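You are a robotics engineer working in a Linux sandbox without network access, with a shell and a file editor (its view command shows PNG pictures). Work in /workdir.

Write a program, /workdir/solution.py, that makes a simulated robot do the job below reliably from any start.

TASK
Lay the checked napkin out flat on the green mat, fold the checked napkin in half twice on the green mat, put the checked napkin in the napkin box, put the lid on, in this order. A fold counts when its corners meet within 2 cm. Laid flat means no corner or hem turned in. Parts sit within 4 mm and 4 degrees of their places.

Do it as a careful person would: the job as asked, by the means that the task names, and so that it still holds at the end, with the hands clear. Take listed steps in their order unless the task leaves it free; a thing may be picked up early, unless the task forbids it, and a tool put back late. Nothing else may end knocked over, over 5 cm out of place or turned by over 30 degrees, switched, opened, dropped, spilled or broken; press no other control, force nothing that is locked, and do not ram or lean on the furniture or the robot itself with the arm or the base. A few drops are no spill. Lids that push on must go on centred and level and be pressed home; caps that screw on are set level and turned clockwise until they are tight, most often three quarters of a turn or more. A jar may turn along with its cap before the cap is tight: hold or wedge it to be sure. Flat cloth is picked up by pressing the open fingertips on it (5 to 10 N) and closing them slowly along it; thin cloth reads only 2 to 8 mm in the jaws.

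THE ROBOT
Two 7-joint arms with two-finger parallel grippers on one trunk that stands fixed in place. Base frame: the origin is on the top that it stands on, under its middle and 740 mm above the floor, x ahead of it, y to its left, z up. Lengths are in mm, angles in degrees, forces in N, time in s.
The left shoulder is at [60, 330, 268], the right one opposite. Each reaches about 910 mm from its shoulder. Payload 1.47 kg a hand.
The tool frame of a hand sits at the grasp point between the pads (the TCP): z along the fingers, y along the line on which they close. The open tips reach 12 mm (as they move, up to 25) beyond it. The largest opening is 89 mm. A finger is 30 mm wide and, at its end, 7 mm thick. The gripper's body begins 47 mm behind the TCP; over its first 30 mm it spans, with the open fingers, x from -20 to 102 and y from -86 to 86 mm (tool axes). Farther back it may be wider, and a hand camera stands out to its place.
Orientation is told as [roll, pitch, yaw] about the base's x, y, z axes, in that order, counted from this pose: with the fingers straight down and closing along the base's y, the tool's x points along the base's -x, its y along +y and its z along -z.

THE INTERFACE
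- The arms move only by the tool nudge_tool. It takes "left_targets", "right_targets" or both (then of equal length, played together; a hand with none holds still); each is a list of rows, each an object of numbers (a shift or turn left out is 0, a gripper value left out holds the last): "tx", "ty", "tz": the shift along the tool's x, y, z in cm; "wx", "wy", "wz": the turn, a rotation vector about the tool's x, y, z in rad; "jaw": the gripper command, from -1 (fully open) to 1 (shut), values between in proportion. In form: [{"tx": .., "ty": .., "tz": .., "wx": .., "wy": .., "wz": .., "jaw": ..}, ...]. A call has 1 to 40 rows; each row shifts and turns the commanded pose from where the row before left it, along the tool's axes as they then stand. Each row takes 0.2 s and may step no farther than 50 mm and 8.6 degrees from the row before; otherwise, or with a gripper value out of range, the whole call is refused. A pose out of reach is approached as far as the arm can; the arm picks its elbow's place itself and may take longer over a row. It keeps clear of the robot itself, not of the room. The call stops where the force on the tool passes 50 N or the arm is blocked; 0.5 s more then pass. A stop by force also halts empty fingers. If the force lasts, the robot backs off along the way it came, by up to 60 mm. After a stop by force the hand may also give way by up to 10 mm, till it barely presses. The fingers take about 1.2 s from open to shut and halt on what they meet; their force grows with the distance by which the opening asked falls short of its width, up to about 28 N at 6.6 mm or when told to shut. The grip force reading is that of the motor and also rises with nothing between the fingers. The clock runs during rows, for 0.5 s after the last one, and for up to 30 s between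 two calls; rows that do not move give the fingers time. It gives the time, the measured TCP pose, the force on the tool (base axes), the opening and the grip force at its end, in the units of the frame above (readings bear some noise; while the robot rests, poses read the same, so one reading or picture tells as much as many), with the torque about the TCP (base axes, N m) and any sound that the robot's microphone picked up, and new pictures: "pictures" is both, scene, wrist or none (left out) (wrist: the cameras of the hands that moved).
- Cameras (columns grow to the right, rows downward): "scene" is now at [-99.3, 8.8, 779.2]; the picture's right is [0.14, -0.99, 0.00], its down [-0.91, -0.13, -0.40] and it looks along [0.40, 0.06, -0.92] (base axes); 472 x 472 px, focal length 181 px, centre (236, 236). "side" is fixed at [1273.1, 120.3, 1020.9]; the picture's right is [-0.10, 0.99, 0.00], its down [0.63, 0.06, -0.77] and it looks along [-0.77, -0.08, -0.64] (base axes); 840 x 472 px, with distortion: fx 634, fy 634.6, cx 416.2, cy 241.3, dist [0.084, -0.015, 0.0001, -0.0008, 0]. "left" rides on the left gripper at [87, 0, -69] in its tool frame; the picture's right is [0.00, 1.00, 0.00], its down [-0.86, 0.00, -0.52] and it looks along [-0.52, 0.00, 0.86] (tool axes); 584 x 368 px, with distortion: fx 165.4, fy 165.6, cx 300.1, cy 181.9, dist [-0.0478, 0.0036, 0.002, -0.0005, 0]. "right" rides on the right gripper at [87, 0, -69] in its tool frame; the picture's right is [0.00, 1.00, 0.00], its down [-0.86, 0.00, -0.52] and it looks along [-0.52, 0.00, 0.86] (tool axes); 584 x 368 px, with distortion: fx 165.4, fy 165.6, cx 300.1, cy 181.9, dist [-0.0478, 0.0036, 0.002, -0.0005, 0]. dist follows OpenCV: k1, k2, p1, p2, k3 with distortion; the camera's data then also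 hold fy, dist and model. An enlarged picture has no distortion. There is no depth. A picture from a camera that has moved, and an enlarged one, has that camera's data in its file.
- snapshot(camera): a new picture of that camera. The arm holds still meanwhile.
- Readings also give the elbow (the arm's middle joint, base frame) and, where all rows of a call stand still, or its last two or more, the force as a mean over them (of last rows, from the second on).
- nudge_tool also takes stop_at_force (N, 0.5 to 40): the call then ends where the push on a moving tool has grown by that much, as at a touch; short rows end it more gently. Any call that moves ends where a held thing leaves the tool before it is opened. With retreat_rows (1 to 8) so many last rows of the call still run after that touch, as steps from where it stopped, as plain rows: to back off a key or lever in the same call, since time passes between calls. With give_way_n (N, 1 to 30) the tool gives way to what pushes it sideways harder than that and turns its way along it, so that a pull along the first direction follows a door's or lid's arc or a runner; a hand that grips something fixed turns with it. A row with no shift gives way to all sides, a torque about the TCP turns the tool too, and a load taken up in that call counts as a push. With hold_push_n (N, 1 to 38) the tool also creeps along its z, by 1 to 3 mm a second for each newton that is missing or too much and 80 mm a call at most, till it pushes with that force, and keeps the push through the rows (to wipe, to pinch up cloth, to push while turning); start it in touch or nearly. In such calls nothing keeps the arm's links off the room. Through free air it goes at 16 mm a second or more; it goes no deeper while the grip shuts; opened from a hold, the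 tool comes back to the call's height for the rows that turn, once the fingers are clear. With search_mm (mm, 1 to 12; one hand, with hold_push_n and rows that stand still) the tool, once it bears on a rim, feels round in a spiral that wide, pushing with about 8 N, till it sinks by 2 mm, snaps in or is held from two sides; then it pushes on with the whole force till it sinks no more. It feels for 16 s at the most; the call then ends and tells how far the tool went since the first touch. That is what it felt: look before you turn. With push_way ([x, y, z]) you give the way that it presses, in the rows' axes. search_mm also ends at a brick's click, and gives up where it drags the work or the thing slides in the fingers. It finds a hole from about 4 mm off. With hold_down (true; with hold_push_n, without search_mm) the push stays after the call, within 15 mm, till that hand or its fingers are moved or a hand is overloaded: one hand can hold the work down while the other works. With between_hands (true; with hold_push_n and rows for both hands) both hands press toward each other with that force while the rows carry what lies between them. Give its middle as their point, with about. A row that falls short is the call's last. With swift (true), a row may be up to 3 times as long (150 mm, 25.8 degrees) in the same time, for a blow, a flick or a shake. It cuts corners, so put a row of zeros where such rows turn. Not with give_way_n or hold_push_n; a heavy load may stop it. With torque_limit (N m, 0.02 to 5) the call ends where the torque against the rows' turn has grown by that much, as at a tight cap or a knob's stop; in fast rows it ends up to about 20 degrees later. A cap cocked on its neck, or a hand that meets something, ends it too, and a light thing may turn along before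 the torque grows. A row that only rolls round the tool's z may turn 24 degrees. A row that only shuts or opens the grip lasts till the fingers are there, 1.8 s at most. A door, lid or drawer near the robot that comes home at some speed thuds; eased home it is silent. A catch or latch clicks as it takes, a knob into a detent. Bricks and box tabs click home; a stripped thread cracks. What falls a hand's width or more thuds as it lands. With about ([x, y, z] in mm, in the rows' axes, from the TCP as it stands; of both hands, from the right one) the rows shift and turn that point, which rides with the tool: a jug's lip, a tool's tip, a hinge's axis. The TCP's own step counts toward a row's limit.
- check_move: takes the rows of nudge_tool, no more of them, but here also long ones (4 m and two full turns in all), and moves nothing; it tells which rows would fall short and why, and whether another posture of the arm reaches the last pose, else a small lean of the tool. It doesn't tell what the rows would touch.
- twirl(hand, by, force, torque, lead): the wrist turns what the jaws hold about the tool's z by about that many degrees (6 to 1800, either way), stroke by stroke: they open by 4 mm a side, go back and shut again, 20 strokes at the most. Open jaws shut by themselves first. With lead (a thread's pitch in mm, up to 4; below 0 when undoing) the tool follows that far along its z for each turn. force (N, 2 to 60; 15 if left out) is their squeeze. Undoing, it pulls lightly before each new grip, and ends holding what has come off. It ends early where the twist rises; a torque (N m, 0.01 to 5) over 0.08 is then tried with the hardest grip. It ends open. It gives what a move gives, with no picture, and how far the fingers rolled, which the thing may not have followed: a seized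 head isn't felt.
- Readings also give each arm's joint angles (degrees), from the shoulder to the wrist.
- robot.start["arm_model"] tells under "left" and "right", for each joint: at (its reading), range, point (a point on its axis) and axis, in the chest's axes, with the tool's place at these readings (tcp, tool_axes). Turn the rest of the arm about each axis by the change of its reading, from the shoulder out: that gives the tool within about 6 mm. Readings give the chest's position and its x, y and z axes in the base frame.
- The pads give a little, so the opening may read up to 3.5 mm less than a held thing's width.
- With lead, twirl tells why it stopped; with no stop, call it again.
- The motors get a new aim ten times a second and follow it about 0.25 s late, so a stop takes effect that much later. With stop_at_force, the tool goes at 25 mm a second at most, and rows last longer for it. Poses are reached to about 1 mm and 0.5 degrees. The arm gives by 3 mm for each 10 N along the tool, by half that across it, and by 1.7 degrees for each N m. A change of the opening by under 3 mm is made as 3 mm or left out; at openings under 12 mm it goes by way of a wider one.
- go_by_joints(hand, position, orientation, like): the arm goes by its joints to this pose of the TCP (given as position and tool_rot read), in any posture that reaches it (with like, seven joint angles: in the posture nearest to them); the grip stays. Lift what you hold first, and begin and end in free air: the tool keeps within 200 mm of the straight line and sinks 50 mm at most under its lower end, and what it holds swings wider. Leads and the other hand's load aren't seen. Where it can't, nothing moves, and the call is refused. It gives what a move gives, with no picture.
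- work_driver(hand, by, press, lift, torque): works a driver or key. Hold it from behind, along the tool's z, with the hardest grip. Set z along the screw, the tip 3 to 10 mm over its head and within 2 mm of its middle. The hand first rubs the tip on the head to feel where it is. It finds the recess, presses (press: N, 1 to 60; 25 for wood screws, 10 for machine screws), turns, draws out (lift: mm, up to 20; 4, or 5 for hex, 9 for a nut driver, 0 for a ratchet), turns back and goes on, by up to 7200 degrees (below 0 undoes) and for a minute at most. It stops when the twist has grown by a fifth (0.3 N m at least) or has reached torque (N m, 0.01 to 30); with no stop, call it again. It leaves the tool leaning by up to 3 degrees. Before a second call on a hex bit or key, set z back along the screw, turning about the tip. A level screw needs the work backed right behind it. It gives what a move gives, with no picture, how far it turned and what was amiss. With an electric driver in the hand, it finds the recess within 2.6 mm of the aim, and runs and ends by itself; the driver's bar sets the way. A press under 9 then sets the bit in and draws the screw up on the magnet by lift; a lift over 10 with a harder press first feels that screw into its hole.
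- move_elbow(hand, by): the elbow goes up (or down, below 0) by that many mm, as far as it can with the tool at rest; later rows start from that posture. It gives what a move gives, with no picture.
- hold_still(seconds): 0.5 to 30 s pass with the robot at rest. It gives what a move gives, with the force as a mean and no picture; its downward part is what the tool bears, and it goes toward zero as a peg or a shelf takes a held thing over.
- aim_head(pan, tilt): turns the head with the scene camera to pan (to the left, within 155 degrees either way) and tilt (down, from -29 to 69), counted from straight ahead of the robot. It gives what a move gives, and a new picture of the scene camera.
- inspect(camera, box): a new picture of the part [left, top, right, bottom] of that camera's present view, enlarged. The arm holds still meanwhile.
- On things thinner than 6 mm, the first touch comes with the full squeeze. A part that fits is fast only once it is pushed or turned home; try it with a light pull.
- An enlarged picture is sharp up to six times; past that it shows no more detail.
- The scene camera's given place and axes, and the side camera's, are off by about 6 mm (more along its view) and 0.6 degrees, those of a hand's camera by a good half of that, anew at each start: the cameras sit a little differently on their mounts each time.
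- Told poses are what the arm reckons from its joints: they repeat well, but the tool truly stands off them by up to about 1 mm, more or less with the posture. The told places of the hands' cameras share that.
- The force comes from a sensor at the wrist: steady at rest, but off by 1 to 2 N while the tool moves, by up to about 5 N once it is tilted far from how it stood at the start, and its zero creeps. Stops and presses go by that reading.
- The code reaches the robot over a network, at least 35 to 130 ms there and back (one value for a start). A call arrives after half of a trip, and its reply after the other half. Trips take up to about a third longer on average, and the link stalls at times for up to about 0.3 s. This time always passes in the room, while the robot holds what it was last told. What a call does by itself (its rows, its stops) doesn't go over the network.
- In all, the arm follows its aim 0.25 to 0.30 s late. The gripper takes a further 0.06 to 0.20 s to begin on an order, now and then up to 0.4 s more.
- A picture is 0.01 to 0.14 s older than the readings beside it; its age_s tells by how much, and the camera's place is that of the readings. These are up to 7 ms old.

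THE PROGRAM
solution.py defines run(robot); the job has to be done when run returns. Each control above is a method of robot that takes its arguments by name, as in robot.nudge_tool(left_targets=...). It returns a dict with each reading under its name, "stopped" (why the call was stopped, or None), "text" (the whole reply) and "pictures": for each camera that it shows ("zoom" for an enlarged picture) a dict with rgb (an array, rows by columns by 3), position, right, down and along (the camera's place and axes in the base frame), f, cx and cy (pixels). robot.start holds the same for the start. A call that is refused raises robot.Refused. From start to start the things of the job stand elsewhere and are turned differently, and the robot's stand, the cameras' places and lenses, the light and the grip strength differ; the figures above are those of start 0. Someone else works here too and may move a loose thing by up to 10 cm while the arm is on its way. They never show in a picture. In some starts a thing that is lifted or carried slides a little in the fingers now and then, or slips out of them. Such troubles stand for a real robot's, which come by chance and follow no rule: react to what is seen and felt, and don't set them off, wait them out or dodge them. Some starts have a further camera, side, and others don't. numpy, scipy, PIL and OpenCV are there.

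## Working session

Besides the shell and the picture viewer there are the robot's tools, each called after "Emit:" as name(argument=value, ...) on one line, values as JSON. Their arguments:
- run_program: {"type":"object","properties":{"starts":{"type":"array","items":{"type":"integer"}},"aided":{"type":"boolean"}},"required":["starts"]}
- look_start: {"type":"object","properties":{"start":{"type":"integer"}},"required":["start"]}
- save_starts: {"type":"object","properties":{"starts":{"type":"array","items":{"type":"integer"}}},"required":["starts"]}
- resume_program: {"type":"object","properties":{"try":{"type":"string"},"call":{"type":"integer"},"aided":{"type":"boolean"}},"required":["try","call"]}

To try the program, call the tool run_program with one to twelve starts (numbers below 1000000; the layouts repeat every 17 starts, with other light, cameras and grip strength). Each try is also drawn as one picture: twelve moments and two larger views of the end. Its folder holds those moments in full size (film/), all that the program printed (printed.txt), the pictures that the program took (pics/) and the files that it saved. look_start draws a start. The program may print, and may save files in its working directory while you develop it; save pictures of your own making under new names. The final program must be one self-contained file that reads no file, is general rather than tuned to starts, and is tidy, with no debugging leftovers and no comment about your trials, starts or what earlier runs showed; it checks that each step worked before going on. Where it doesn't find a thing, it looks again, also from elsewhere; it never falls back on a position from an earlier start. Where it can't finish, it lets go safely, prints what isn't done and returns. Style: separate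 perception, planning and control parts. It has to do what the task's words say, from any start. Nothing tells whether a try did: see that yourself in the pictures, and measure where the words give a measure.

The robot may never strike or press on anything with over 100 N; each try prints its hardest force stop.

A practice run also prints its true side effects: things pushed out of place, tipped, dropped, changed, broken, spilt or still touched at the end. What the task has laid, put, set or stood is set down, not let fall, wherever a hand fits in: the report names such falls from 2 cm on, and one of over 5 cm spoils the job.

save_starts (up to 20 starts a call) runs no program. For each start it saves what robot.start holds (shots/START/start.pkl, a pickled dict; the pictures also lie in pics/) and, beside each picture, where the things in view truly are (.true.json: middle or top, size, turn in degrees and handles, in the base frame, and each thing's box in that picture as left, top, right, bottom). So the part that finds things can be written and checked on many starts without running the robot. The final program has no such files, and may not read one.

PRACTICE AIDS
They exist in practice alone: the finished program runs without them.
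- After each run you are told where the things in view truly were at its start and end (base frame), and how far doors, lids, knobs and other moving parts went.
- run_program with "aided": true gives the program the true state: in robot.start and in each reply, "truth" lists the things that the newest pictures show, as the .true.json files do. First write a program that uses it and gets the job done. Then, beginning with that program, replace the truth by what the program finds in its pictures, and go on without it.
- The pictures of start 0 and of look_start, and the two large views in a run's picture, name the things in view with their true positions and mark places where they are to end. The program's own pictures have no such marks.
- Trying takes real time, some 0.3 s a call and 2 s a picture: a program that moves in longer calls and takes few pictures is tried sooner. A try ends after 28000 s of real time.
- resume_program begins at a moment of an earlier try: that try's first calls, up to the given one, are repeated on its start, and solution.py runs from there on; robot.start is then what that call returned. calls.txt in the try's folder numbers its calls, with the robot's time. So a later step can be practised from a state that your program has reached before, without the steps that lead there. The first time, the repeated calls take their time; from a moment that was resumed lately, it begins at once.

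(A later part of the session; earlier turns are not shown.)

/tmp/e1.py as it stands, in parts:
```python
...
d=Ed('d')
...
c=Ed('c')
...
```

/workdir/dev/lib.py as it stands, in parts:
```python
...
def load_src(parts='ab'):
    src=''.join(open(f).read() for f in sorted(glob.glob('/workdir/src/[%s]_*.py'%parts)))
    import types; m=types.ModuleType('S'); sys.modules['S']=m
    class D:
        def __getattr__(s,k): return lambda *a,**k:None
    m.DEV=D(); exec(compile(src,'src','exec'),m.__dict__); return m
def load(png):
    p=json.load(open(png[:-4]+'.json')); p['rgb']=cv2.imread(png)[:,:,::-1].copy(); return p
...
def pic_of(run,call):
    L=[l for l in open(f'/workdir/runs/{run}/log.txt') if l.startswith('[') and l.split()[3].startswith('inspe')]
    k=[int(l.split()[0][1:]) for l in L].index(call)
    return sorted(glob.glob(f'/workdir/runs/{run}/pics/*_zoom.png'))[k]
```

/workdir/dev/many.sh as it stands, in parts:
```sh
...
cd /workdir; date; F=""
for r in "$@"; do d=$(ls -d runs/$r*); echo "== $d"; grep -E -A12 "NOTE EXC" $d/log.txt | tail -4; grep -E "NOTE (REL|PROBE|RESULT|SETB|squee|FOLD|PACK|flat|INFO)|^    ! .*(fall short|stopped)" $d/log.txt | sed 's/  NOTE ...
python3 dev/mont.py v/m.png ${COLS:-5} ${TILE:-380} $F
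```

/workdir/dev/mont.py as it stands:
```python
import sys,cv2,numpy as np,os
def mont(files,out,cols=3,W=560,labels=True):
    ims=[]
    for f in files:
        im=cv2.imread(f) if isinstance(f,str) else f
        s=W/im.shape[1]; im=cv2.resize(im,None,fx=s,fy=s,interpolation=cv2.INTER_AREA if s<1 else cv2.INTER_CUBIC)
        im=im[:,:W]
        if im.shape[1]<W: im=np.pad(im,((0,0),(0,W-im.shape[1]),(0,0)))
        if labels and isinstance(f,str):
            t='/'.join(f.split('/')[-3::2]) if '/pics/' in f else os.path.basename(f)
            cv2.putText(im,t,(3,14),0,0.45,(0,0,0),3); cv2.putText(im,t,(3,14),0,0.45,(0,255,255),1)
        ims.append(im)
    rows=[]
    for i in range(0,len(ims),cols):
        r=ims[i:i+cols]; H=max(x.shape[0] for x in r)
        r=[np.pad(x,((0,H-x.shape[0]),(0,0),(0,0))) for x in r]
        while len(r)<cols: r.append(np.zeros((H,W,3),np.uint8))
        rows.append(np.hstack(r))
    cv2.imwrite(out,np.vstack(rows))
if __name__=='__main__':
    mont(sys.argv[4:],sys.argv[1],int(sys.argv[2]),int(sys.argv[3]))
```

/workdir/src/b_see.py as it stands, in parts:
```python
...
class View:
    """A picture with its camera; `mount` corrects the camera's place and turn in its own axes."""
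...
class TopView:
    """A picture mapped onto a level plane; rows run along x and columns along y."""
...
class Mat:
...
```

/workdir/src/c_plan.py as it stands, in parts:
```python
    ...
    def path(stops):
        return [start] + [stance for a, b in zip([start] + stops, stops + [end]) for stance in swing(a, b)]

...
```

Emit:
run_program(starts=[17,18,19,20,21,23,25,26,27,30,31,33], aided=true)

```text
start 17: the program ran to its end; ended at 497 s after 253 calls; force stops 0; side effects: none; picture: runs/082_start17/film.png
truly, at the start (base frame, mm): checked napkin middle [336.0, -127.0, 21.0], its own corners [[425.0, -151.0, 1.0], [345.0, -53.0, 2.0], [364.0, -71.0, 24.0], [273.0, -227.0, 24.0]], 20% lying open; green mat top [265.0, -100.0, 0.0], turned 90.0 degrees; napkin box top [253.0, 158.0, 4.0], turned -163.0 degrees; napkin box middle [253.0, 158.0, 20.0], turned -163.0 degrees; bow lid middle [307.0, -322.0, 22.0], turned -24.0 degrees
truly, at the end (base frame, mm): checked napkin middle [301.0, 5.0, 3.0], its own corners [[456.0, -149.0, 4.0], [177.0, -152.0, 1.0], [216.0, 155.0, 1.0], [440.0, 162.0, 1.0]], 85% lying open; green mat top [265.0, -100.0, 0.0], turned 90.0 degrees; napkin box top [318.0, 385.0, 4.0], turned 180.0 degrees; napkin box middle [318.0, 385.0, 20.0], turned 180.0 degrees; bow lid middle [318.0, -384.0, 22.0], turned 0.0 degrees
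Not done: lay the napkin flat, fold it in half, fold it in half again, put it in the box, put the lid on; dev time cap.

start 18: the program ran to its end; ended at 444 s after 285 calls; force stops 0; side effects: none; picture: runs/082_start18/film.png
truly, at the start (base frame, mm): checked napkin middle [405.0, -17.0, 20.0], its own corners [[493.0, -36.0, 1.0], [412.0, 34.0, 1.0], [434.0, 27.0, 42.0], [357.0, -143.0, 26.0]], 23% lying open; green mat top [365.0, 0.0, 0.0], turned 90.0 degrees; napkin box top [404.0, 256.0, 4.0], turned -71.0 degrees; napkin box middle [404.0, 256.0, 20.0], turned -71.0 degrees; bow lid middle [346.0, -241.0, 22.0], turned 1.0 degrees
truly, at the end (base frame, mm): checked napkin middle [411.0, 250.0, 7.0], its own corners [[445.0, 344.0, 18.0], [457.0, 345.0, 5.0], [462.0, 344.0, 6.0], [461.0, 346.0, 11.0]], 26% lying open; green mat top [365.0, 0.0, 0.0], turned 90.0 degrees; napkin box top [407.0, 248.0, 4.0], turned -70.0 degrees; napkin box middle [407.0, 248.0, 20.0], turned -70.0 degrees; bow lid middle [477.0, -386.0, 22.0], turned 1.0 degrees; teal t-shirt middle [219.0, -573.0, 36.0], its own corners (two of the hem, then the upper outer ends) [[215.0, -494.0, 5.0], [223.0, -566.0, 5.0], [121.0, -622.0, 5.0], [296.0, -518.0, 5.0]], the middle of its top edge [196.0, -657.0, 9.0], 20% lying open; washing tub middle [210.0, -570.0, 35.0], turned 180.0 degrees
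Not done: put the lid on; the lid would not go on.

start 19: the program ran to its end; ended at 431 s after 243 calls; force stops 0; side effects: none; picture: runs/082_start19/film.png
truly, at the start (base frame, mm): checked napkin middle [410.0, 13.0, 20.0], its own corners [[490.0, -5.0, 9.0], [449.0, 87.0, 1.0], [453.0, 63.0, 6.0], [338.0, -107.0, 23.0]], 23% lying open; green mat top [365.0, 50.0, 0.0], turned 90.0 degrees; napkin box top [456.0, 231.0, 4.0], turned 88.0 degrees; napkin box middle [456.0, 231.0, 20.0], turned 88.0 degrees; bow lid middle [358.0, -209.0, 22.0], turned 138.0 degrees
truly, at the end (base frame, mm): checked napkin middle [452.0, 232.0, 7.0], its own corners [[541.0, 298.0, 9.0], [521.0, 299.0, 14.0], [536.0, 295.0, 5.0], [541.0, 289.0, 7.0]], 26% lying open; green mat top [365.0, 50.0, 0.0], turned 90.0 degrees; napkin box top [454.0, 231.0, 4.0], turned 89.0 degrees; napkin box middle [454.0, 231.0, 20.0], turned 89.0 degrees; bow lid middle [456.0, 232.0, 44.0], turned 178.0 degrees; teal t-shirt middle [219.0, -523.0, 36.0], its own corners (two of the hem, then the upper outer ends) [[215.0, -444.0, 5.0], [223.0, -516.0, 5.0], [121.0, -572.0, 5.0], [296.0, -468.0, 5.0]], the middle of its top edge [196.0, -607.0, 9.0], 20% lying open; washing tub middle [210.0, -520.0, 35.0], turned 180.0 degrees

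start 20: the program ran to its end; ended at 475 s after 258 calls; force stops 0; side effects: none; picture: runs/082_start20/film.png
truly, at the start (base frame, mm): checked napkin middle [316.0, 19.0, 19.0], its own corners [[391.0, -25.0, 1.0], [338.0, 65.0, 1.0], [356.0, 58.0, 36.0], [243.0, -88.0, 6.0]], 22% lying open; green mat top [315.0, 0.0, 0.0], turned 90.0 degrees; napkin box top [345.0, 248.0, 4.0], turned -158.0 degrees; napkin box middle [345.0, 248.0, 20.0], turned -158.0 degrees; bow lid middle [368.0, -260.0, 22.0], turned -38.0 degrees
truly, at the end (base frame, mm): checked napkin middle [372.0, -1.0, 1.0], its own corners [[527.0, -161.0, 1.0], [213.0, -154.0, 1.0], [214.0, 160.0, 1.0], [529.0, 152.0, 6.0]], 99% lying open; green mat top [315.0, 0.0, 0.0], turned 90.0 degrees; napkin box top [349.0, 385.0, 4.0], turned -180.0 degrees; napkin box middle [349.0, 385.0, 20.0], turned -180.0 degrees; bow lid middle [430.0, -384.0, 22.0], turned 0.0 degrees
Not done: lay the napkin flat, fold it in half, fold it in half again, put it in the box, put the lid on; dev time cap.

start 21: the program ran to its end; ended at 497 s after 257 calls; force stops 0; side effects: none; picture: runs/082_start21/film.png
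truly, at the start (base frame, mm): checked napkin middle [270.0, 39.0, 20.0], its own corners [[358.0, 31.0, 5.0], [271.0, 86.0, 1.0], [282.0, 94.0, 1.0], [211.0, -85.0, 1.0]], 21% lying open; green mat top [265.0, 50.0, 0.0], turned 90.0 degrees; napkin box top [288.0, 306.0, 4.0], turned -10.0 degrees; napkin box middle [288.0, 306.0, 20.0], turned -10.0 degrees; bow lid middle [280.0, -213.0, 22.0], turned -101.0 degrees
truly, at the end (base frame, mm): checked napkin middle [304.0, 84.0, 14.0], its own corners [[313.0, 233.0, 1.0], [297.0, 23.0, 2.0], [276.0, 53.0, 1.0], [309.0, 175.0, 1.0]], 27% lying open; green mat top [265.0, 50.0, 0.0], turned 90.0 degrees; napkin box top [316.0, 385.0, 4.0], turned 0.0 degrees; napkin box middle [316.0, 385.0, 20.0], turned 0.0 degrees; bow lid middle [377.0, -385.0, 22.0], turned -90.0 degrees
Not done: lay the napkin flat, fold it in half, fold it in half again, put it in the box, put the lid on; dev time cap.

start 23: the program ran to its end; ended at 529 s after 281 calls; force stops 0; side effects: none; picture: runs/082_start23/film.png
truly, at the start (base frame, mm): checked napkin middle [474.0, -90.0, 19.0], its own corners [[555.0, -121.0, 1.0], [481.0, -41.0, 1.0], [477.0, -62.0, 49.0], [447.0, -227.0, 1.0]], 23% lying open; green mat top [415.0, -150.0, 0.0], turned 90.0 degrees; napkin box top [416.0, 122.0, 4.0], turned -102.0 degrees; napkin box middle [416.0, 122.0, 20.0], turned -102.0 degrees; bow lid middle [394.0, -446.0, 22.0], turned 91.0 degrees
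truly, at the end (base frame, mm): checked napkin middle [388.0, -45.0, 2.0], its own corners [[230.0, 107.0, 1.0], [254.0, -201.0, 1.0], [550.0, -197.0, 1.0], [537.0, 112.0, 1.0]], 97% lying open; green mat top [415.0, -150.0, 0.0], turned 90.0 degrees; napkin box top [412.0, 339.0, 4.0], turned -90.0 degrees; napkin box middle [412.0, 339.0, 20.0], turned -90.0 degrees; bow lid middle [394.0, -446.0, 22.0], turned 91.0 degrees
Not done: lay the napkin flat, fold it in half, fold it in half again, put it in the box, put the lid on; dev time cap.

start 25: the program ran to its end; ended at 551 s after 289 calls; force stops 0; side effects: none; picture: runs/082_start25/film.png
truly, at the start (base frame, mm): checked napkin middle [383.0, -50.0, 22.0], its own corners [[463.0, -90.0, 1.0], [407.0, 15.0, 1.0], [423.0, -12.0, 23.0], [301.0, -149.0, 12.0]], 18% lying open; green mat top [315.0, -50.0, 0.0], turned 90.0 degrees; napkin box top [308.0, 169.0, 4.0], turned -151.0 degrees; napkin box middle [308.0, 169.0, 20.0], turned -151.0 degrees; bow lid middle [294.0, -331.0, 22.0], turned 148.0 degrees
truly, at the end (base frame, mm): checked napkin middle [199.0, -101.0, 8.0], its own corners [[281.0, -33.0, 20.0], [279.0, -33.0, 6.0], [277.0, -26.0, 5.0], [263.0, -28.0, 16.0]], 25% lying open; green mat top [315.0, -50.0, 0.0], turned 90.0 degrees; napkin box top [198.0, -102.0, 4.0], turned 179.0 degrees; napkin box middle [198.0, -102.0, 20.0], turned 179.0 degrees; bow lid middle [330.0, -384.0, 22.0], turned 180.0 degrees
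Not done: put it in the box, put the lid on; dev time cap.

start 26: the program ran to its end; ended at 450 s after 241 calls; force stops 0; side effects: none; picture: runs/082_start26/film.png
truly, at the start (base frame, mm): checked napkin middle [324.0, -57.0, 23.0], its own corners [[401.0, -113.0, 1.0], [350.0, -38.0, 0.0], [375.0, -25.0, 16.0], [212.0, -136.0, 1.0]], 21% lying open; green mat top [315.0, -50.0, 0.0], turned 90.0 degrees; napkin box top [337.0, 121.0, 4.0], turned 168.0 degrees; napkin box middle [337.0, 121.0, 20.0], turned 168.0 degrees; bow lid middle [318.0, -288.0, 22.0], turned 57.0 degrees
truly, at the end (base frame, mm): checked napkin middle [340.0, 127.0, 7.0], its own corners [[418.0, 188.0, 22.0], [421.0, 186.0, 5.0], [433.0, 187.0, 7.0], [432.0, 177.0, 20.0]], 26% lying open; green mat top [315.0, -50.0, 0.0], turned 90.0 degrees; napkin box top [338.0, 123.0, 4.0], turned 168.0 degrees; napkin box middle [338.0, 123.0, 20.0], turned 168.0 degrees; bow lid middle [338.0, 122.0, 44.0], turned 78.0 degrees; teal t-shirt middle [169.0, -623.0, 36.0], its own corners (two of the hem, then the upper outer ends) [[165.0, -544.0, 5.0], [173.0, -616.0, 5.0], [71.0, -672.0, 5.0], [246.0, -568.0, 5.0]], the middle of its top edge [146.0, -707.0, 9.0], 20% lying open; washing tub middle [160.0, -620.0, 35.0], turned 180.0 degrees

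start 27: the program ran to its end; ended at 494 s after 261 calls; force stops 0; side effects: none; picture: runs/082_start27/film.png
truly, at the start (base frame, mm): checked napkin middle [415.0, -133.0, 20.0], its own corners [[498.0, -146.0, 2.0], [456.0, -63.0, 1.0], [414.0, -92.0, 47.0], [358.0, -230.0, 25.0]], 25% lying open; green mat top [415.0, -100.0, 0.0], turned 90.0 degrees; napkin box top [378.0, 108.0, 4.0], turned 133.0 degrees; napkin box middle [378.0, 108.0, 20.0], turned 133.0 degrees; bow lid middle [363.0, -360.0, 22.0], turned 57.0 degrees
truly, at the end (base frame, mm): checked napkin middle [399.0, 77.0, 15.0], its own corners [[418.0, -23.0, 16.0], [497.0, 105.0, 1.0], [306.0, 2.0, 1.0], [390.0, 13.0, 5.0]], 26% lying open; green mat top [415.0, -100.0, 0.0], turned 90.0 degrees; napkin box top [370.0, 386.0, 4.0], turned 90.0 degrees; napkin box middle [370.0, 386.0, 20.0], turned 90.0 degrees; bow lid middle [369.0, -385.0, 22.0], turned 91.0 degrees
Not done: lay the napkin flat, fold it in half, fold it in half again, put it in the box, put the lid on; dev time cap.

start 30: the program ran to its end; ended at 479 s after 263 calls; force stops 0; side effects: none; picture: runs/082_start30/film.png
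truly, at the start (base frame, mm): checked napkin middle [353.0, -42.0, 22.0], its own corners [[440.0, -68.0, 7.0], [396.0, 18.0, 1.0], [371.0, -16.0, 49.0], [274.0, -91.0, 54.0]], 21% lying open; green mat top [365.0, -50.0, 0.0], turned 90.0 degrees; napkin box top [341.0, 155.0, 4.0], turned -114.0 degrees; napkin box middle [341.0, 155.0, 20.0], turned -114.0 degrees; bow lid middle [458.0, -328.0, 22.0], turned -79.0 degrees
truly, at the end (base frame, mm): checked napkin middle [346.0, 158.0, 8.0], its own corners [[448.0, 190.0, 7.0], [435.0, 199.0, 13.0], [448.0, 190.0, 13.0], [443.0, 185.0, 10.0]], 25% lying open; green mat top [365.0, -50.0, 0.0], turned 90.0 degrees; napkin box top [343.0, 157.0, 4.0], turned -114.0 degrees; napkin box middle [343.0, 157.0, 20.0], turned -114.0 degrees; bow lid middle [344.0, 155.0, 44.0], turned -114.0 degrees; teal t-shirt middle [219.0, -623.0, 36.0], its own corners (two of the hem, then the upper outer ends) [[215.0, -544.0, 5.0], [223.0, -616.0, 5.0], [121.0, -672.0, 5.0], [296.0, -568.0, 5.0]], the middle of its top edge [196.0, -707.0, 9.0], 20% lying open; washing tub middle [210.0, -620.0, 35.0], turned 180.0 degrees

start 31: the program ran to its end; ended at 503 s after 282 calls; force stops 0; side effects: none; picture: runs/082_start31/film.png
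truly, at the start (base frame, mm): checked napkin middle [410.0, -187.0, 19.0], its own corners [[499.0, -215.0, 1.0], [413.0, -126.0, 1.0], [421.0, -163.0, 52.0], [374.0, -323.0, 3.0]], 25% lying open; green mat top [415.0, -150.0, 0.0], turned 90.0 degrees; napkin box top [431.0, 63.0, 4.0], turned -30.0 degrees; napkin box middle [431.0, 63.0, 20.0], turned -30.0 degrees; bow lid middle [411.0, -434.0, 22.0], turned 27.0 degrees
truly, at the end (base frame, mm): checked napkin middle [409.0, -428.0, 8.0], its own corners [[490.0, -361.0, 14.0], [488.0, -363.0, 15.0], [489.0, -354.0, 7.0], [487.0, -361.0, 8.0]], 26% lying open; green mat top [415.0, -150.0, 0.0], turned 90.0 degrees; napkin box top [413.0, -432.0, 4.0], turned -4.0 degrees; napkin box middle [413.0, -432.0, 20.0], turned -4.0 degrees; bow lid middle [415.0, -434.0, 44.0], turned -4.0 degrees
Not done: put the lid on; something that the job needs is not to be seen.

start 33: the program ran to its end; ended at 475 s after 257 calls; force stops 0; side effects: none; picture: runs/082_start33/film.png
truly, at the start (base frame, mm): checked napkin middle [456.0, -157.0, 22.0], its own corners [[547.0, -169.0, 1.0], [485.0, -81.0, 1.0], [490.0, -112.0, 37.0], [455.0, -286.0, 1.0]], 25% lying open; green mat top [465.0, -200.0, 0.0], turned 90.0 degrees; napkin box top [518.0, 37.0, 4.0], turned -107.0 degrees; napkin box middle [518.0, 37.0, 20.0], turned -107.0 degrees; bow lid middle [442.0, -468.0, 22.0], turned -145.0 degrees
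truly, at the end (base frame, mm): checked napkin middle [491.0, -83.0, 4.0], its own corners [[621.0, 67.0, 2.0], [612.0, -239.0, 1.0], [345.0, -234.0, 7.0], [344.0, 74.0, 1.0]], 84% lying open; green mat top [465.0, -200.0, 0.0], turned 90.0 degrees; napkin box top [527.0, 287.0, 4.0], turned -90.0 degrees; napkin box middle [527.0, 287.0, 20.0], turned -90.0 degrees; bow lid middle [446.0, -481.0, 22.0], turned 180.0 degrees
Not done: lay the napkin flat, fold it in half, fold it in half again, put it in the box, put the lid on; dev time cap.
```

```bash
cd /workdir && cat > dev/sm.py <<'E'
import sys,re,numpy as np
for f in sys.argv[1:]:
    print('==',f.split('/')[-1]); clock=0; out=[]; last=None
    for l in open(f+'/log.txt'):
        m=re.match(r'\[(\d+) \d+s c([\d.]+)\]',l)
        if m: call,clock=int(m.group(1)),float(m.group(2)); continue
        m=re.match(r'  TRUE napkin (\[\[.*\]\]) open (\S+) top (\S+) d (.*)',l)
        if m: C=np.array(eval(m.group(1))); last=f"{m.group(2)} z{','.join(map(str,C[:,2]))} {m.group(4).replace(' ','')}"; continue
        t=l.split()
        if 'NOTE plan' in l and 'middle' not in l:
            if t[2]=='square': out.append(f'  {clock:.0f} {last} SQ')
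            elif t[2]=='hem': out.append(f"  {clock:.0f} {last} {' '.join(t[2:]).replace('w308 ','')}")
            elif out and out[-1].startswith('  .'): out[-1]+=f" {t[2][0]}{t[3][1]}{t[-2]}"
            else: out.append(f"  . {clock:.0f} {last} {t[2][0]}{t[3][1]}{t[-2]}")
        elif 'NOTE spread' in l: out.append(f'  {clock:.0f} {last} iron')
        elif 'REL before' in l and last and float(last.split()[0])>0.8: out.append(f'  {clock:.0f} {last} FLAT')
        elif 'NOTE RESULT' in l: out.append(f"  {clock:.0f} RESULT {l.split('RESULT')[1].split('top')[0].replace(' ','')}")
        elif 'NOTE FOLD' in l: out[-1]+=' '+re.sub(r'\s+',' ',re.sub(r'\.\d?','',l.split('NOTE')[1]))
        elif any(k in l for k in('SETBACK','TROUBLE','EXCEPTION','MOVED')): out.append(f'  {clock:.0f} #{call} '+l.strip()[5:110])
    print('\n'.join(out))
E
python3 dev/sm.py runs/082_start*
```

```text
== 082_start17
  . 98 0.21 z1,2,24,1 [125,34,181,174,102,185] h3c-90 t3c90 l4c0 l3c180
  222 0.86 z1,1,4,3 [244,313,279,304,393,415] hem rl t-4 c0 -365
  258 0.94 z1,1,2,3 [280,263,297,312,433,378] hem lr t-3 c180 -386
  291 0.94 z1,1,3,1 [292,308,300,302,427,423] iron
  322 0.96 z1,1,2,1 [310,314,306,300,438,432] FLAT
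  353 RESULT [5,6,306,306,311,312]  FOLD 1 [326 160 318 159] 3 [2 1 4 3] 
  402 RESULT [3,18,18,20,28,31]  FOLD 2 [158 166 171 161] 8 [ 8 1 11 3] 
  402 #207 SETBACK round the second fold is askew
  . 410 0.26 z2,1,16,12 [3,20,18,28,18,31] t3c90 l3c180 l3c180
  495 #251 TROUBLE dev time cap
== 082_start18
  . 94 0.24 z1,1,42,2 [107,47,193,169,96,188] t3c-90 l4c180 l3c0
  184 0.79 z1,1,13,3 [303,286,301,198,351,415] hem lr t-7 c180 -407
  209 0.98 z5,2,2,5 [316,312,307,313,440,442] iron
  238 0.98 z7,1,2,4 [313,313,312,301,436,440] FLAT
  268 RESULT [2,10,313,314,316,317]  FOLD 1 [322 161 325 163] 4 [1 1 5 5] 
  307 RESULT [5,7,8,11,14,14]  FOLD 2 [163 167 164 160] 4 [6 4 5 2] 
  372 RESULT [5,5,7,16,17,20]  FOLD 2 [160 169 167 158] 7 [2 2 9 3] 
  399 #232 SETBACK lid the hands would come too close to each other
  405 #240 SETBACK lid the hands would come too close to each other
  412 #248 SETBACK lid the hands would come too close to each other
  419 #256 SETBACK lid the hands would come too close to each other
  426 #264 SETBACK lid the hands would come too close to each other
  432 #272 SETBACK lid the hands would come too close to each other
  439 #280 SETBACK lid the hands would come too close to each other
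  442 #283 TROUBLE the lid would not go on
== 082_start19
  . 95 0.24 z9,1,6,1 [101,25,208,185,77,226] t3c90 l4c180 l3c0
  176 0.74 z12,6,1,4 [163,289,223,301,384,314] hem lr t-4 c180 -407
  202 0.95 z6,2,1,1 [304,309,300,305,440,421] iron
  232 0.97 z3,1,1,3 [312,312,309,306,442,434] FLAT
  260 RESULT [5,9,305,310,313,318]  FOLD 1 [323 160 325 162] 3 [1 1 3 5] 
  305 RESULT [8,11,12,14,16,17]  FOLD 2 [165 168 168 161] 8 [3 9 2 5] 
  371 RESULT [7,7,9,18,21,23]  FOLD 2 [161 164 167 158] 3 [2 3 2 5 ] 
== 082_start20
  . 102 0.22 z1,1,36,6 [104,40,187,161,97,180] h3c90 t3c90 t3c90
  170 #105 SETBACK stopped in row 16 (right hand): the held thing left the tool; the commanded pose is now the measu
  . 179 0.21 z1,1,1,1 [135,109,96,60,154,89] t3c90 l4c180 l3c0
  288 0.82 z7,1,1,1 [259,265,315,270,424,355] hem lr t-4 c180 -386
  309 0.95 z1,1,1,1 [305,305,294,301,440,412] iron
  340 0.95 z1,1,1,3 [305,310,297,293,440,412] hem lr t-91 c180 -386
  363 0.94 z1,1,1,11 [294,309,290,303,431,414] iron
  394 0.95 z1,1,1,8 [287,292,280,307,422,402] hem FLIP rl t0 c180 -394
  414 #223 SETBACK the left hand fell short of its aim
  419 0.96 z12,10,16,8 [272,298,298,302,423,404] iron
  450 0.98 z11,16,10,6 [294,308,309,310,441,422] hem FLIP rl t1 c180 -394
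  467 #251 SETBACK the left hand fell short of its aim
  472 #256 TROUBLE dev time cap
== 082_start21
  . 102 0.21 z5,1,1,1 [103,14,193,187,99,181] h3c90 t3c90 l4c0 l3c180
  218 0.72 z11,1,1,1 [313,275,239,213,372,358] hem rl t4 c0 -340
  250 0.93 z3,1,1,13 [303,303,296,296,428,419] iron
  280 0.96 z4,1,1,10 [309,312,302,305,431,437] SQ
  298 0.96 z5,1,1,10 [312,312,304,306,436,436] FLAT
  329 RESULT [9,10,305,308,313,317]  FOLD 1 [324 161 321 160] 2 [2 1 3 2 ] 
  374 RESULT [7,22,24,26,42,48]  FOLD 2 [161 179 172 163] 14 [ 8 1 22 3] 
  374 #198 SETBACK round the second fold is askew
  . 382 0.27 z9,5,3,1 [26,7,42,24,22,48] t3c90 l3c0 t3c90 t3c90
  495 #255 TROUBLE dev time cap
== 082_start23
  . 80 0.23 z1,1,49,1 [109,53,174,151,109,189] h3c90 t3c90 l4c180 l3c0
  195 0.74 z4,20,1,3 [157,290,226,308,369,336] hem lr t9 c180 -458
  220 0.94 z1,18,9,1 [281,288,292,316,437,394] iron
  246 0.96 z1,15,3,1 [306,299,306,314,442,424] SQ
  265 0.97 z1,16,3,1 [307,303,309,314,443,429] FLAT
  293 RESULT [9,10,303,312,312,322]  FOLD 1 [322 160 328 160] 5 [2 0 7 5] 
  293 #161 SETBACK round the first fold is askew
  . 302 0.51 z2,1,1,1 [10,312,9,312,322,303] l3c180 t3c90 l4c180 l3c0
  413 0.77 z1,1,1,1 [243,242,259,302,396,339] hem lr t-2 c180 -458
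  434 #228 SETBACK the left hand fell short of its aim
  440 0.95 z1,1,1,1 [300,300,295,308,439,412] iron
  462 0.97 z1,1,1,1 [305,307,296,301,441,414] SQ
  474 0.97 z1,1,1,1 [303,308,299,302,441,417] SQ
  496 0.98 z1,1,1,1 [304,310,299,303,439,421] hem lr t-91 c180 -458
  527 #279 TROUBLE dev time cap
== 082_start25
  . 94 0.18 z1,1,23,12 [119,38,184,173,90,196] h3c90 t3c90 l4c180 l3c0 l3c0 l3c0 t3c90 l4c180 l3c0
  354 0.74 z3,1,2,6 [306,269,256,223,376,367] hem lr t-1 c180 -386
  378 0.93 z2,1,6,3 [307,292,306,293,423,424] iron
  410 0.94 z1,1,3,2 [307,289,308,290,422,423] FLAT
  442 RESULT [6,8,307,308,313,315]  FOLD 1 [323 160 322 158] 3 [2 0 5 3] 
  482 RESULT [7,13,14,16,17,18]  FOLD 2 [162 167 163 161] 7 [11 1 6 5] 
  549 #287 TROUBLE dev time cap
== 082_start26
  . 95 0.21 z1,0,16,1 [91,32,198,190,93,169] h3c90 t3c90 l3c180
  187 0.77 z9,2,13,20 [312,298,297,171,410,343] hem lr t100 c180 -386
  215 0.95 z7,1,2,1 [303,293,304,307,434,419] iron
  249 0.97 z6,1,1,1 [302,294,312,309,441,420] FLAT
  273 RESULT [7,15,305,307,313,315]  FOLD 1 [320 159 320 159] 2 [1 1 2 2] 
  322 RESULT [7,10,12,15,19,20]  FOLD 2 [162 165 161 160] 3 [5 1 5 2] 
  389 RESULT [11,16,17,17,20,21]  FOLD 2 [158 160 170 157 ] 2 [3 2 4 3] 
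== 082_start27
  . 99 0.26 z2,1,47,6 [93,69,172,181,110,213] h3c-90 t3c90 l3c180 t3c90 t3c90 l3c180 t3c90 l4c180 l3c0 l3c0 t3c-90 l4c180 l3c0
  446 #237 SETBACK the cloth has slipped from the fingers
  . 467 0.19 z7,1,1,29 [41,123,68,131,163,93] t3c90
  491 #259 TROUBLE dev time cap
== 082_start30
  . 100 0.22 z7,1,47,52 [97,60,127,176,100,173] h3c-90 t3c90 l4c180 l3c0
  215 0.76 z1,3,3,1 [283,282,303,242,408,377] hem lr t3 c180 -407
  237 0.95 z1,2,1,1 [314,302,300,299,439,419] iron
  261 0.96 z1,3,1,2 [314,309,299,299,443,419] SQ
  279 0.96 z1,3,1,1 [314,310,303,300,439,429] FLAT
  308 RESULT [3,11,305,307,313,315]  FOLD 1 [324 162 324 160] 3 [2 1 5 3] 
  351 RESULT [7,9,9,9,11,11]  FOLD 2 [162 165 161 164] 8 [12 2 5 3] 
  417 RESULT [6,8,8,15,17,17]  FOLD 2 [158 163 162 159 ] 4 [2 1 5 3] 
== 082_start31
  . 100 0.25 z1,1,52,3 [124,64,174,165,107,201] h3c90 t3c90 l3c180
  185 0.79 z1,7,2,1 [297,306,229,235,424,310] hem rl t5 c0 -390
  206 0.96 z1,1,5,20 [308,309,289,293,437,410] iron
  233 0.97 z1,1,4,10 [313,308,298,299,439,422] hem lr t-4 c180 -455
  267 0.98 z1,1,4,18 [308,311,299,300,438,422] iron
  297 0.97 z1,1,4,9 [310,311,310,310,441,436] FLAT
  326 RESULT [6,8,306,312,313,318]  FOLD 1 [326 159 321 162] 3 [2 1 4 4] 
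  367 RESULT [4,8,9,11,11,12]  FOLD 2 [165 162 158 163] 5 [8 2 1 2] 
  426 RESULT [3,5,7,7,9,12]  FOLD 2 [161 168 160 157] 2 [3 3 4 0] 
  501 #280 TROUBLE something that the job needs is not to be seen
== 082_start33
  87 #63 SETBACK the grip on the lid failed
  . 120 0.25 z1,1,37,1 [108,48,181,149,88,207] h3c90 l4c180 l3c0 l3c0
  230 0.85 z9,1,4,1 [278,310,256,298,423,385] hem lr t6 c180 -478
  263 0.96 z11,1,8,1 [308,281,299,309,418,428] iron
  289 0.98 z8,1,11,1 [311,304,308,310,438,433] SQ
  311 0.98 z8,1,11,1 [312,307,308,310,437,437] FLAT
  334 RESULT [7,14,309,311,315,317]  FOLD 1 [324 162 322 161] 3 [1 1 4 4] 
  378 RESULT [13,55,72,75,76,87]  FOLD 2 [176 185 197 156] 32 [ 1 17 36 3] 
  378 #211 SETBACK round the second fold is askew
  . 385 0.29 z4,1,1,1 [55,72,13,87,75,76] t3c90 l4c180 l3c0
  471 #255 TROUBLE dev time cap
```

```bash
cd /workdir && python3 - <<'E'
import sys; sys.path.insert(0,'dev')
from lib import *
import re
S=load_src('abc'); ims=[]
def truth_at(run,call):
    C=None
    for l in open(f'runs/{run}/log.txt'):
        m=re.match(r'\[(\d+) ',l)
        if m and int(m.group(1))>call: break
        m=re.match(r'  TRUE napkin (\[\[.*\]\]) open',l)
        if m: C=np.array(eval(m.group(1)),float)
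    return C
def surveys(run): 
    o=[];
    for l in open(f'runs/{run}/log.txt'):
        m=re.match(r'\[(\d+) \d+s c([\d.]+)\] inspe',l)
        if m: o.append((int(m.group(1)),float(m.group(2))))
    return o
for run,ts in (('082_start25',(378,410)),('082_start20',(363,394)),('082_start30',(237,261))):
    clock,st,mounts,aim=pickle.load(open(sorted(glob.glob(f'runs/{run}/state_*.pkl'))[0],'rb')); mat=S.Mat(**st['mat'])
    row=[]
    for t in ts:
        call=[c for c,k in surveys(run) if k<=t+0.6][-1]; C=truth_at(run,call); v=S.View(load(pic_of(run,call)),mounts['right'])
        cen=C[:,:2].mean(0); top=S.TopView(v,cen-[185,185],cen+[185,185],step=0.8)
        im=np.ascontiguousarray(np.clip(top.rgb,0,255).astype(np.uint8)[::-1,::-1,::-1]); H,W=im.shape[:2]
        for p in C: cv2.circle(im,(int(W-1-(p[1]-top.low[1])/.8),int(H-1-(p[0]-top.low[0])/.8)),3,(255,255,0),-1)
        row.append(im[:460,:460])
    ims.append(np.vstack(row))
cv2.imwrite('v/m.png',np.hstack(ims))
E
grep -n "fell short" -B3 runs/082_start2{0,3}/log.txt | cut -c1-330 | head -14
```

```text
runs/082_start20/log.txt-306-[222 1366s c412.0] nudge 22  l:[225.6 140.2  29. ] [-0.1  0.  90.4] F[0.7, 0.0, 4.2] M[0.01, -0.04, -0.02] o1.7 g26 j[92, -90, 13] r:[ 227.3 -142.7   26.4] [  0.2  -0.1 -90. ] F[0.6, 0.3, 0.8] M[0.0, 0.05, 0.0] o2.0 g26 j[-46, -33, -20]
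runs/082_start20/log.txt-307-[223 1373s c413.8] nudge 7  l:[200.5 140.7  45.5] [-0.2  0.1 90.1] F[-0.3, 0.0, 0.4] M[-0.01, -0.05, -0.01] o27.5 g0 j[96, -86, 17] r:[ 199.  -142.5   49.1] [  0.3   0.  -90. ] F[0.4, 0.0, 0.1] M[0.01, 0.08, 0.01] o28.1 g0 j[-39, -34, -14]
runs/082_start20/log.txt-308-    ! left hand out of reach, approached as far as the arm can: row 6 (row 6: the arm would meet the robot's body; short by 6.0 mm and 0.0 degrees)
runs/082_start20/log.txt:309:  NOTE SETBACK the left hand fell short of its aim
--
runs/082_start20/log.txt-347-[250 1507s c465.1] nudge 22  l:[225.8 143.   28.5] [ 0.2 -0.2 89.6] F[-0.2, -0.4, 0.6] M[0.06, -0.02, -0.01] o1.7 g26 j[91, -90, 12] r:[ 226.8 -141.3   27.1] [  0.   -0.1 -89.9] F[0.4, 0.2, 0.8] M[0.0, 0.02, 0.0] o1.7 g26 j[-48, -34, -19]
runs/082_start20/log.txt-348-[251 1514s c467.0] nudge 7  l:[204.3 143.2  40.5] [ 0.2 -0.2 89.6] F[-0.2, -0.3, 0.5] M[0.05, -0.03, -0.02] o27.5 g0 j[95, -87, 15] r:[ 197.9 -141.5   50.3] [  0.1   0.  -89.8] F[0.4, -0.2, 0.0] M[0.04, 0.06, 0.01] o28.1 g0 j[-42, -36, -12]
runs/082_start20/log.txt-349-    ! left hand out of reach, approached as far as the arm can: row 6 (row 6: the arm would meet the robot's body; short by 13.0 mm and 0.0 degrees)
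runs/082_start20/log.txt:350:  NOTE SETBACK the left hand fell short of its aim
--
runs/082_start23/log.txt-328-[227 1389s c432.8] nudge 23  l:[263.6  95.5  27.7] [ 0.  -0.1 90.1] F[0.5, -0.2, 0.5] M[0.03, 0.04, -0.01] o1.9 g27 j[-23, -4, -38] r:[ 264.6 -186.7   26.8] [  0.2   0.  -90. ] F[-0.2, 0.0, -0.3] M[0.02, -0.03, -0.01] o2.6 g4 j[94, -81, -3]
runs/082_start23/log.txt-329-[228 1393s c434.4] nudge 7  l:[242.8  95.3  38.5] [ 0.   0.  90.2] F[0.2, 0.0, 0.4] M[0.01, 0.03, -0.01] o28.2 g0 j[-20, -7, -32] r:[ 252.7 -186.3   26.9] [  0.2   0.  -90. ] F[-0.4, -0.2, -0.2] M[0.04, -0.06, -0.01] o28.5 g0 j[95, -81, -2]
runs/082_start23/log.txt-330-    ! right hand out of reach, approached as far as the arm can: row 5 (row 5: the arm would meet the robot's body; short by 13.0 mm and 0.0 degrees)
runs/082_start23/log.txt:331:  NOTE SETBACK the left hand fell short of its aim
```

View /workdir/v/m.png

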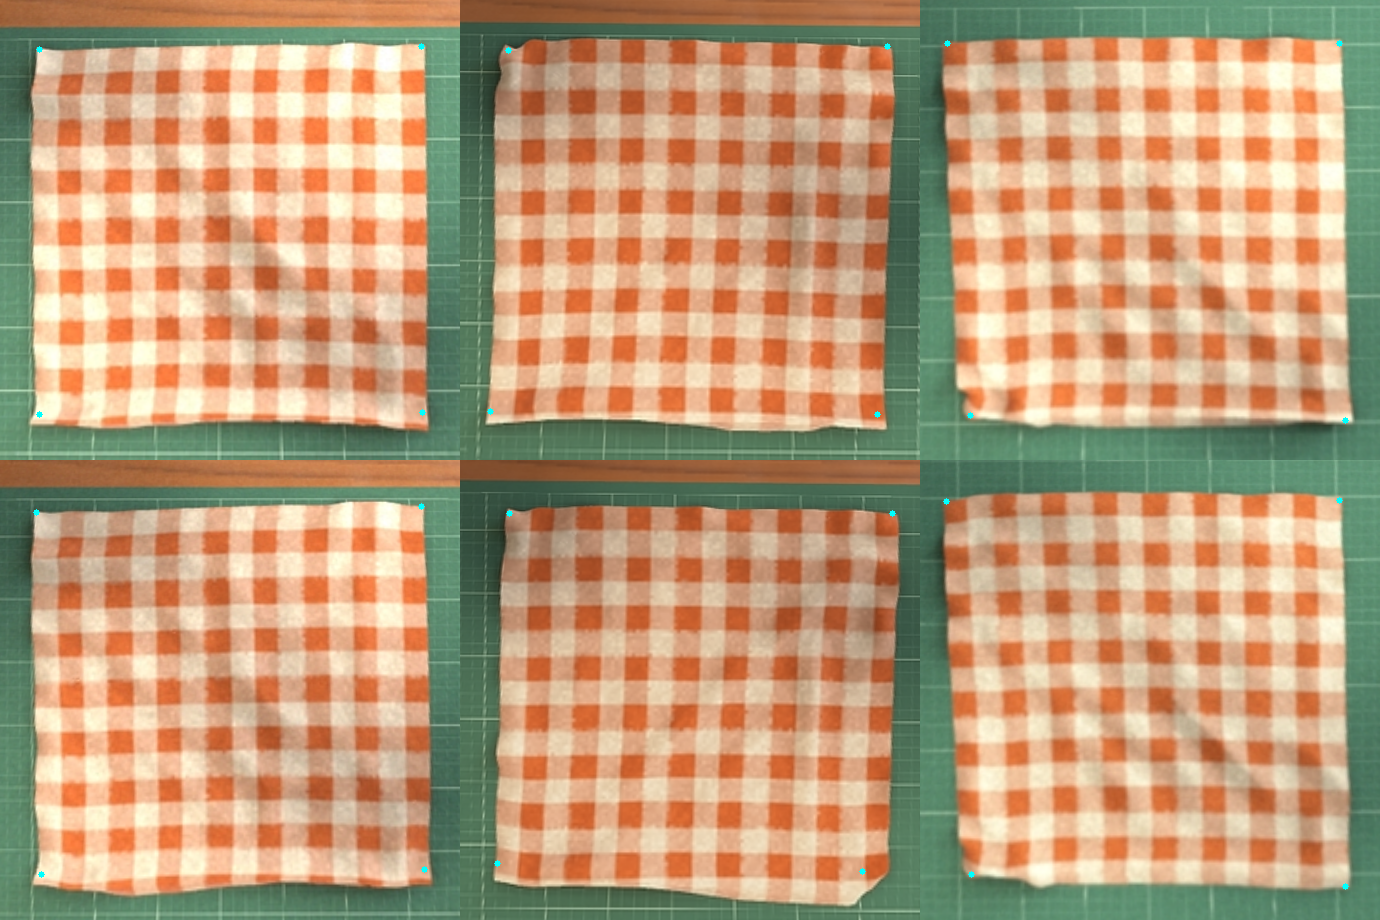

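```bash
cd /workdir && for s in 17 21 33 18 19 25 26 30 31; do echo "== $s"; awk '/STAGE folded once/{f=1} f&&/REL|INFO (pulled|sweep)|plan middle/{print} /STAGE folded twice/{if(f)exit}' runs/082_start$s/log.txt | sed 's/  NOTE //; s/, /,/g; s/REL //; s/INFO //' | cut -c1-90 | tr '\n' ';'; echo; done; python3 dev/mont.py v/m.png 4 340 $(for s in 17 21 33 18 19 25 26 30; do ls runs/082_start$s/peek_*open*.png | head -1; done) $(for s in 17 21 33 18; do ls runs/082_start$s/peek_*swept*.png | head -1; done)
```

```text
== 17
plan middle w161 rl t-8 c169 -290;before [[-155,77,2],[-149,79,3],[157,72,9],[157,76,12]];pulled 4.1;sweep [('left',3.3,8.0)];hang [[276,82,32],[276,84,32],[305,75,15],[304,87,27]];end [[151,89,1],[153,88,2],[177,76,12],[164,88,16]];
== 21
plan middle w163 rl t-9 c169 -290;before [[-147,76,1],[-155,79,1],[162,70,1],[159,74,10]];pulled 5.5;sweep [('left',3.2,8.1)];hang [[287,90,43],[267,92,43],[297,72,14],[305,88,31]];end [[145,93,3],[142,99,5],[181,73,1],[165,88,9]];
== 33
plan middle w163 rl t-3 c169 -290;before [[-159,76,15],[-157,79,1],[157,74,1],[152,77,4]];pulled 3.9;sweep [('left',10.0,7.9)];hang [[265,84,24],[233,29,1],[293,40,1],[288,85,38]];end [[171,83,1],[161,12,1],[215,22,4],[159,88,1]];
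== 18
plan middle w163 rl t-4 c169 -290;before [[-155,76,5],[-157,77,6],[161,75,1],[157,76,10]];pulled 5.8;sweep [('left',3.1,8.0)];hang [[281,85,27],[269,83,30],[283,89,28],[292,90,32]];end [[166,87,1],[158,87,1],[165,92,3],[162,91,14]];
== 19
plan middle w162 rl t-6 c169 -290;before [[-152,79,2],[-157,81,2],[153,72,7],[161,74,3]];pulled 4.2;sweep [('left',8.0,5.8)];hang [[280,86,26],[279,90,29],[304,88,40],[290,94,26]];end [[166,77,1],[159,81,1],[157,89,8],[168,92,4]];
== 25
plan middle w162 rl t-8 c169 -290;before [[-153,72,6],[-154,77,9],[161,74,10],[154,78,14]];pulled 6.1;sweep [('left',3.0,8.7)];hang [[275,74,26],[275,84,29],[312,72,25],[315,80,37]];end [[163,83,1],[155,93,1],[166,88,14],[160,87,16]];
== 26
plan middle w162 rl t-9 c169 -290;before [[-147,71,13],[-156,80,5],[160,71,4],[158,75,9]];pulled 7.0;sweep [('left',5.3,9.0)];hang [[284,79,32],[288,87,25],[303,81,22],[313,85,29]];end [[153,87,1],[165,89,3],[168,83,11],[165,85,17]];
== 30
plan middle w162 rl t-5 c169 -290;before [[-147,71,8],[-156,75,13],[158,76,7],[159,77,5]];pulled 6.0;sweep [('left',6.1,8.4)];hang [[281,80,31],[271,87,29],[310,88,41],[306,82,27]];end [[156,87,4],[153,95,1],[152,95,10],[159,97,8]];
== 31
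plan middle w162 rl t-5 c169 -290;before [[-153,76,5],[-158,78,6],[160,73,1],[154,76,4]];pulled 3.9;sweep [('left',2.8,7.9)];hang [[290,73,24],[277,86,27],[298,74,22],[298,77,31]];end [[161,78,1],[157,86,1],[166,88,6],[162,87,7]];
```

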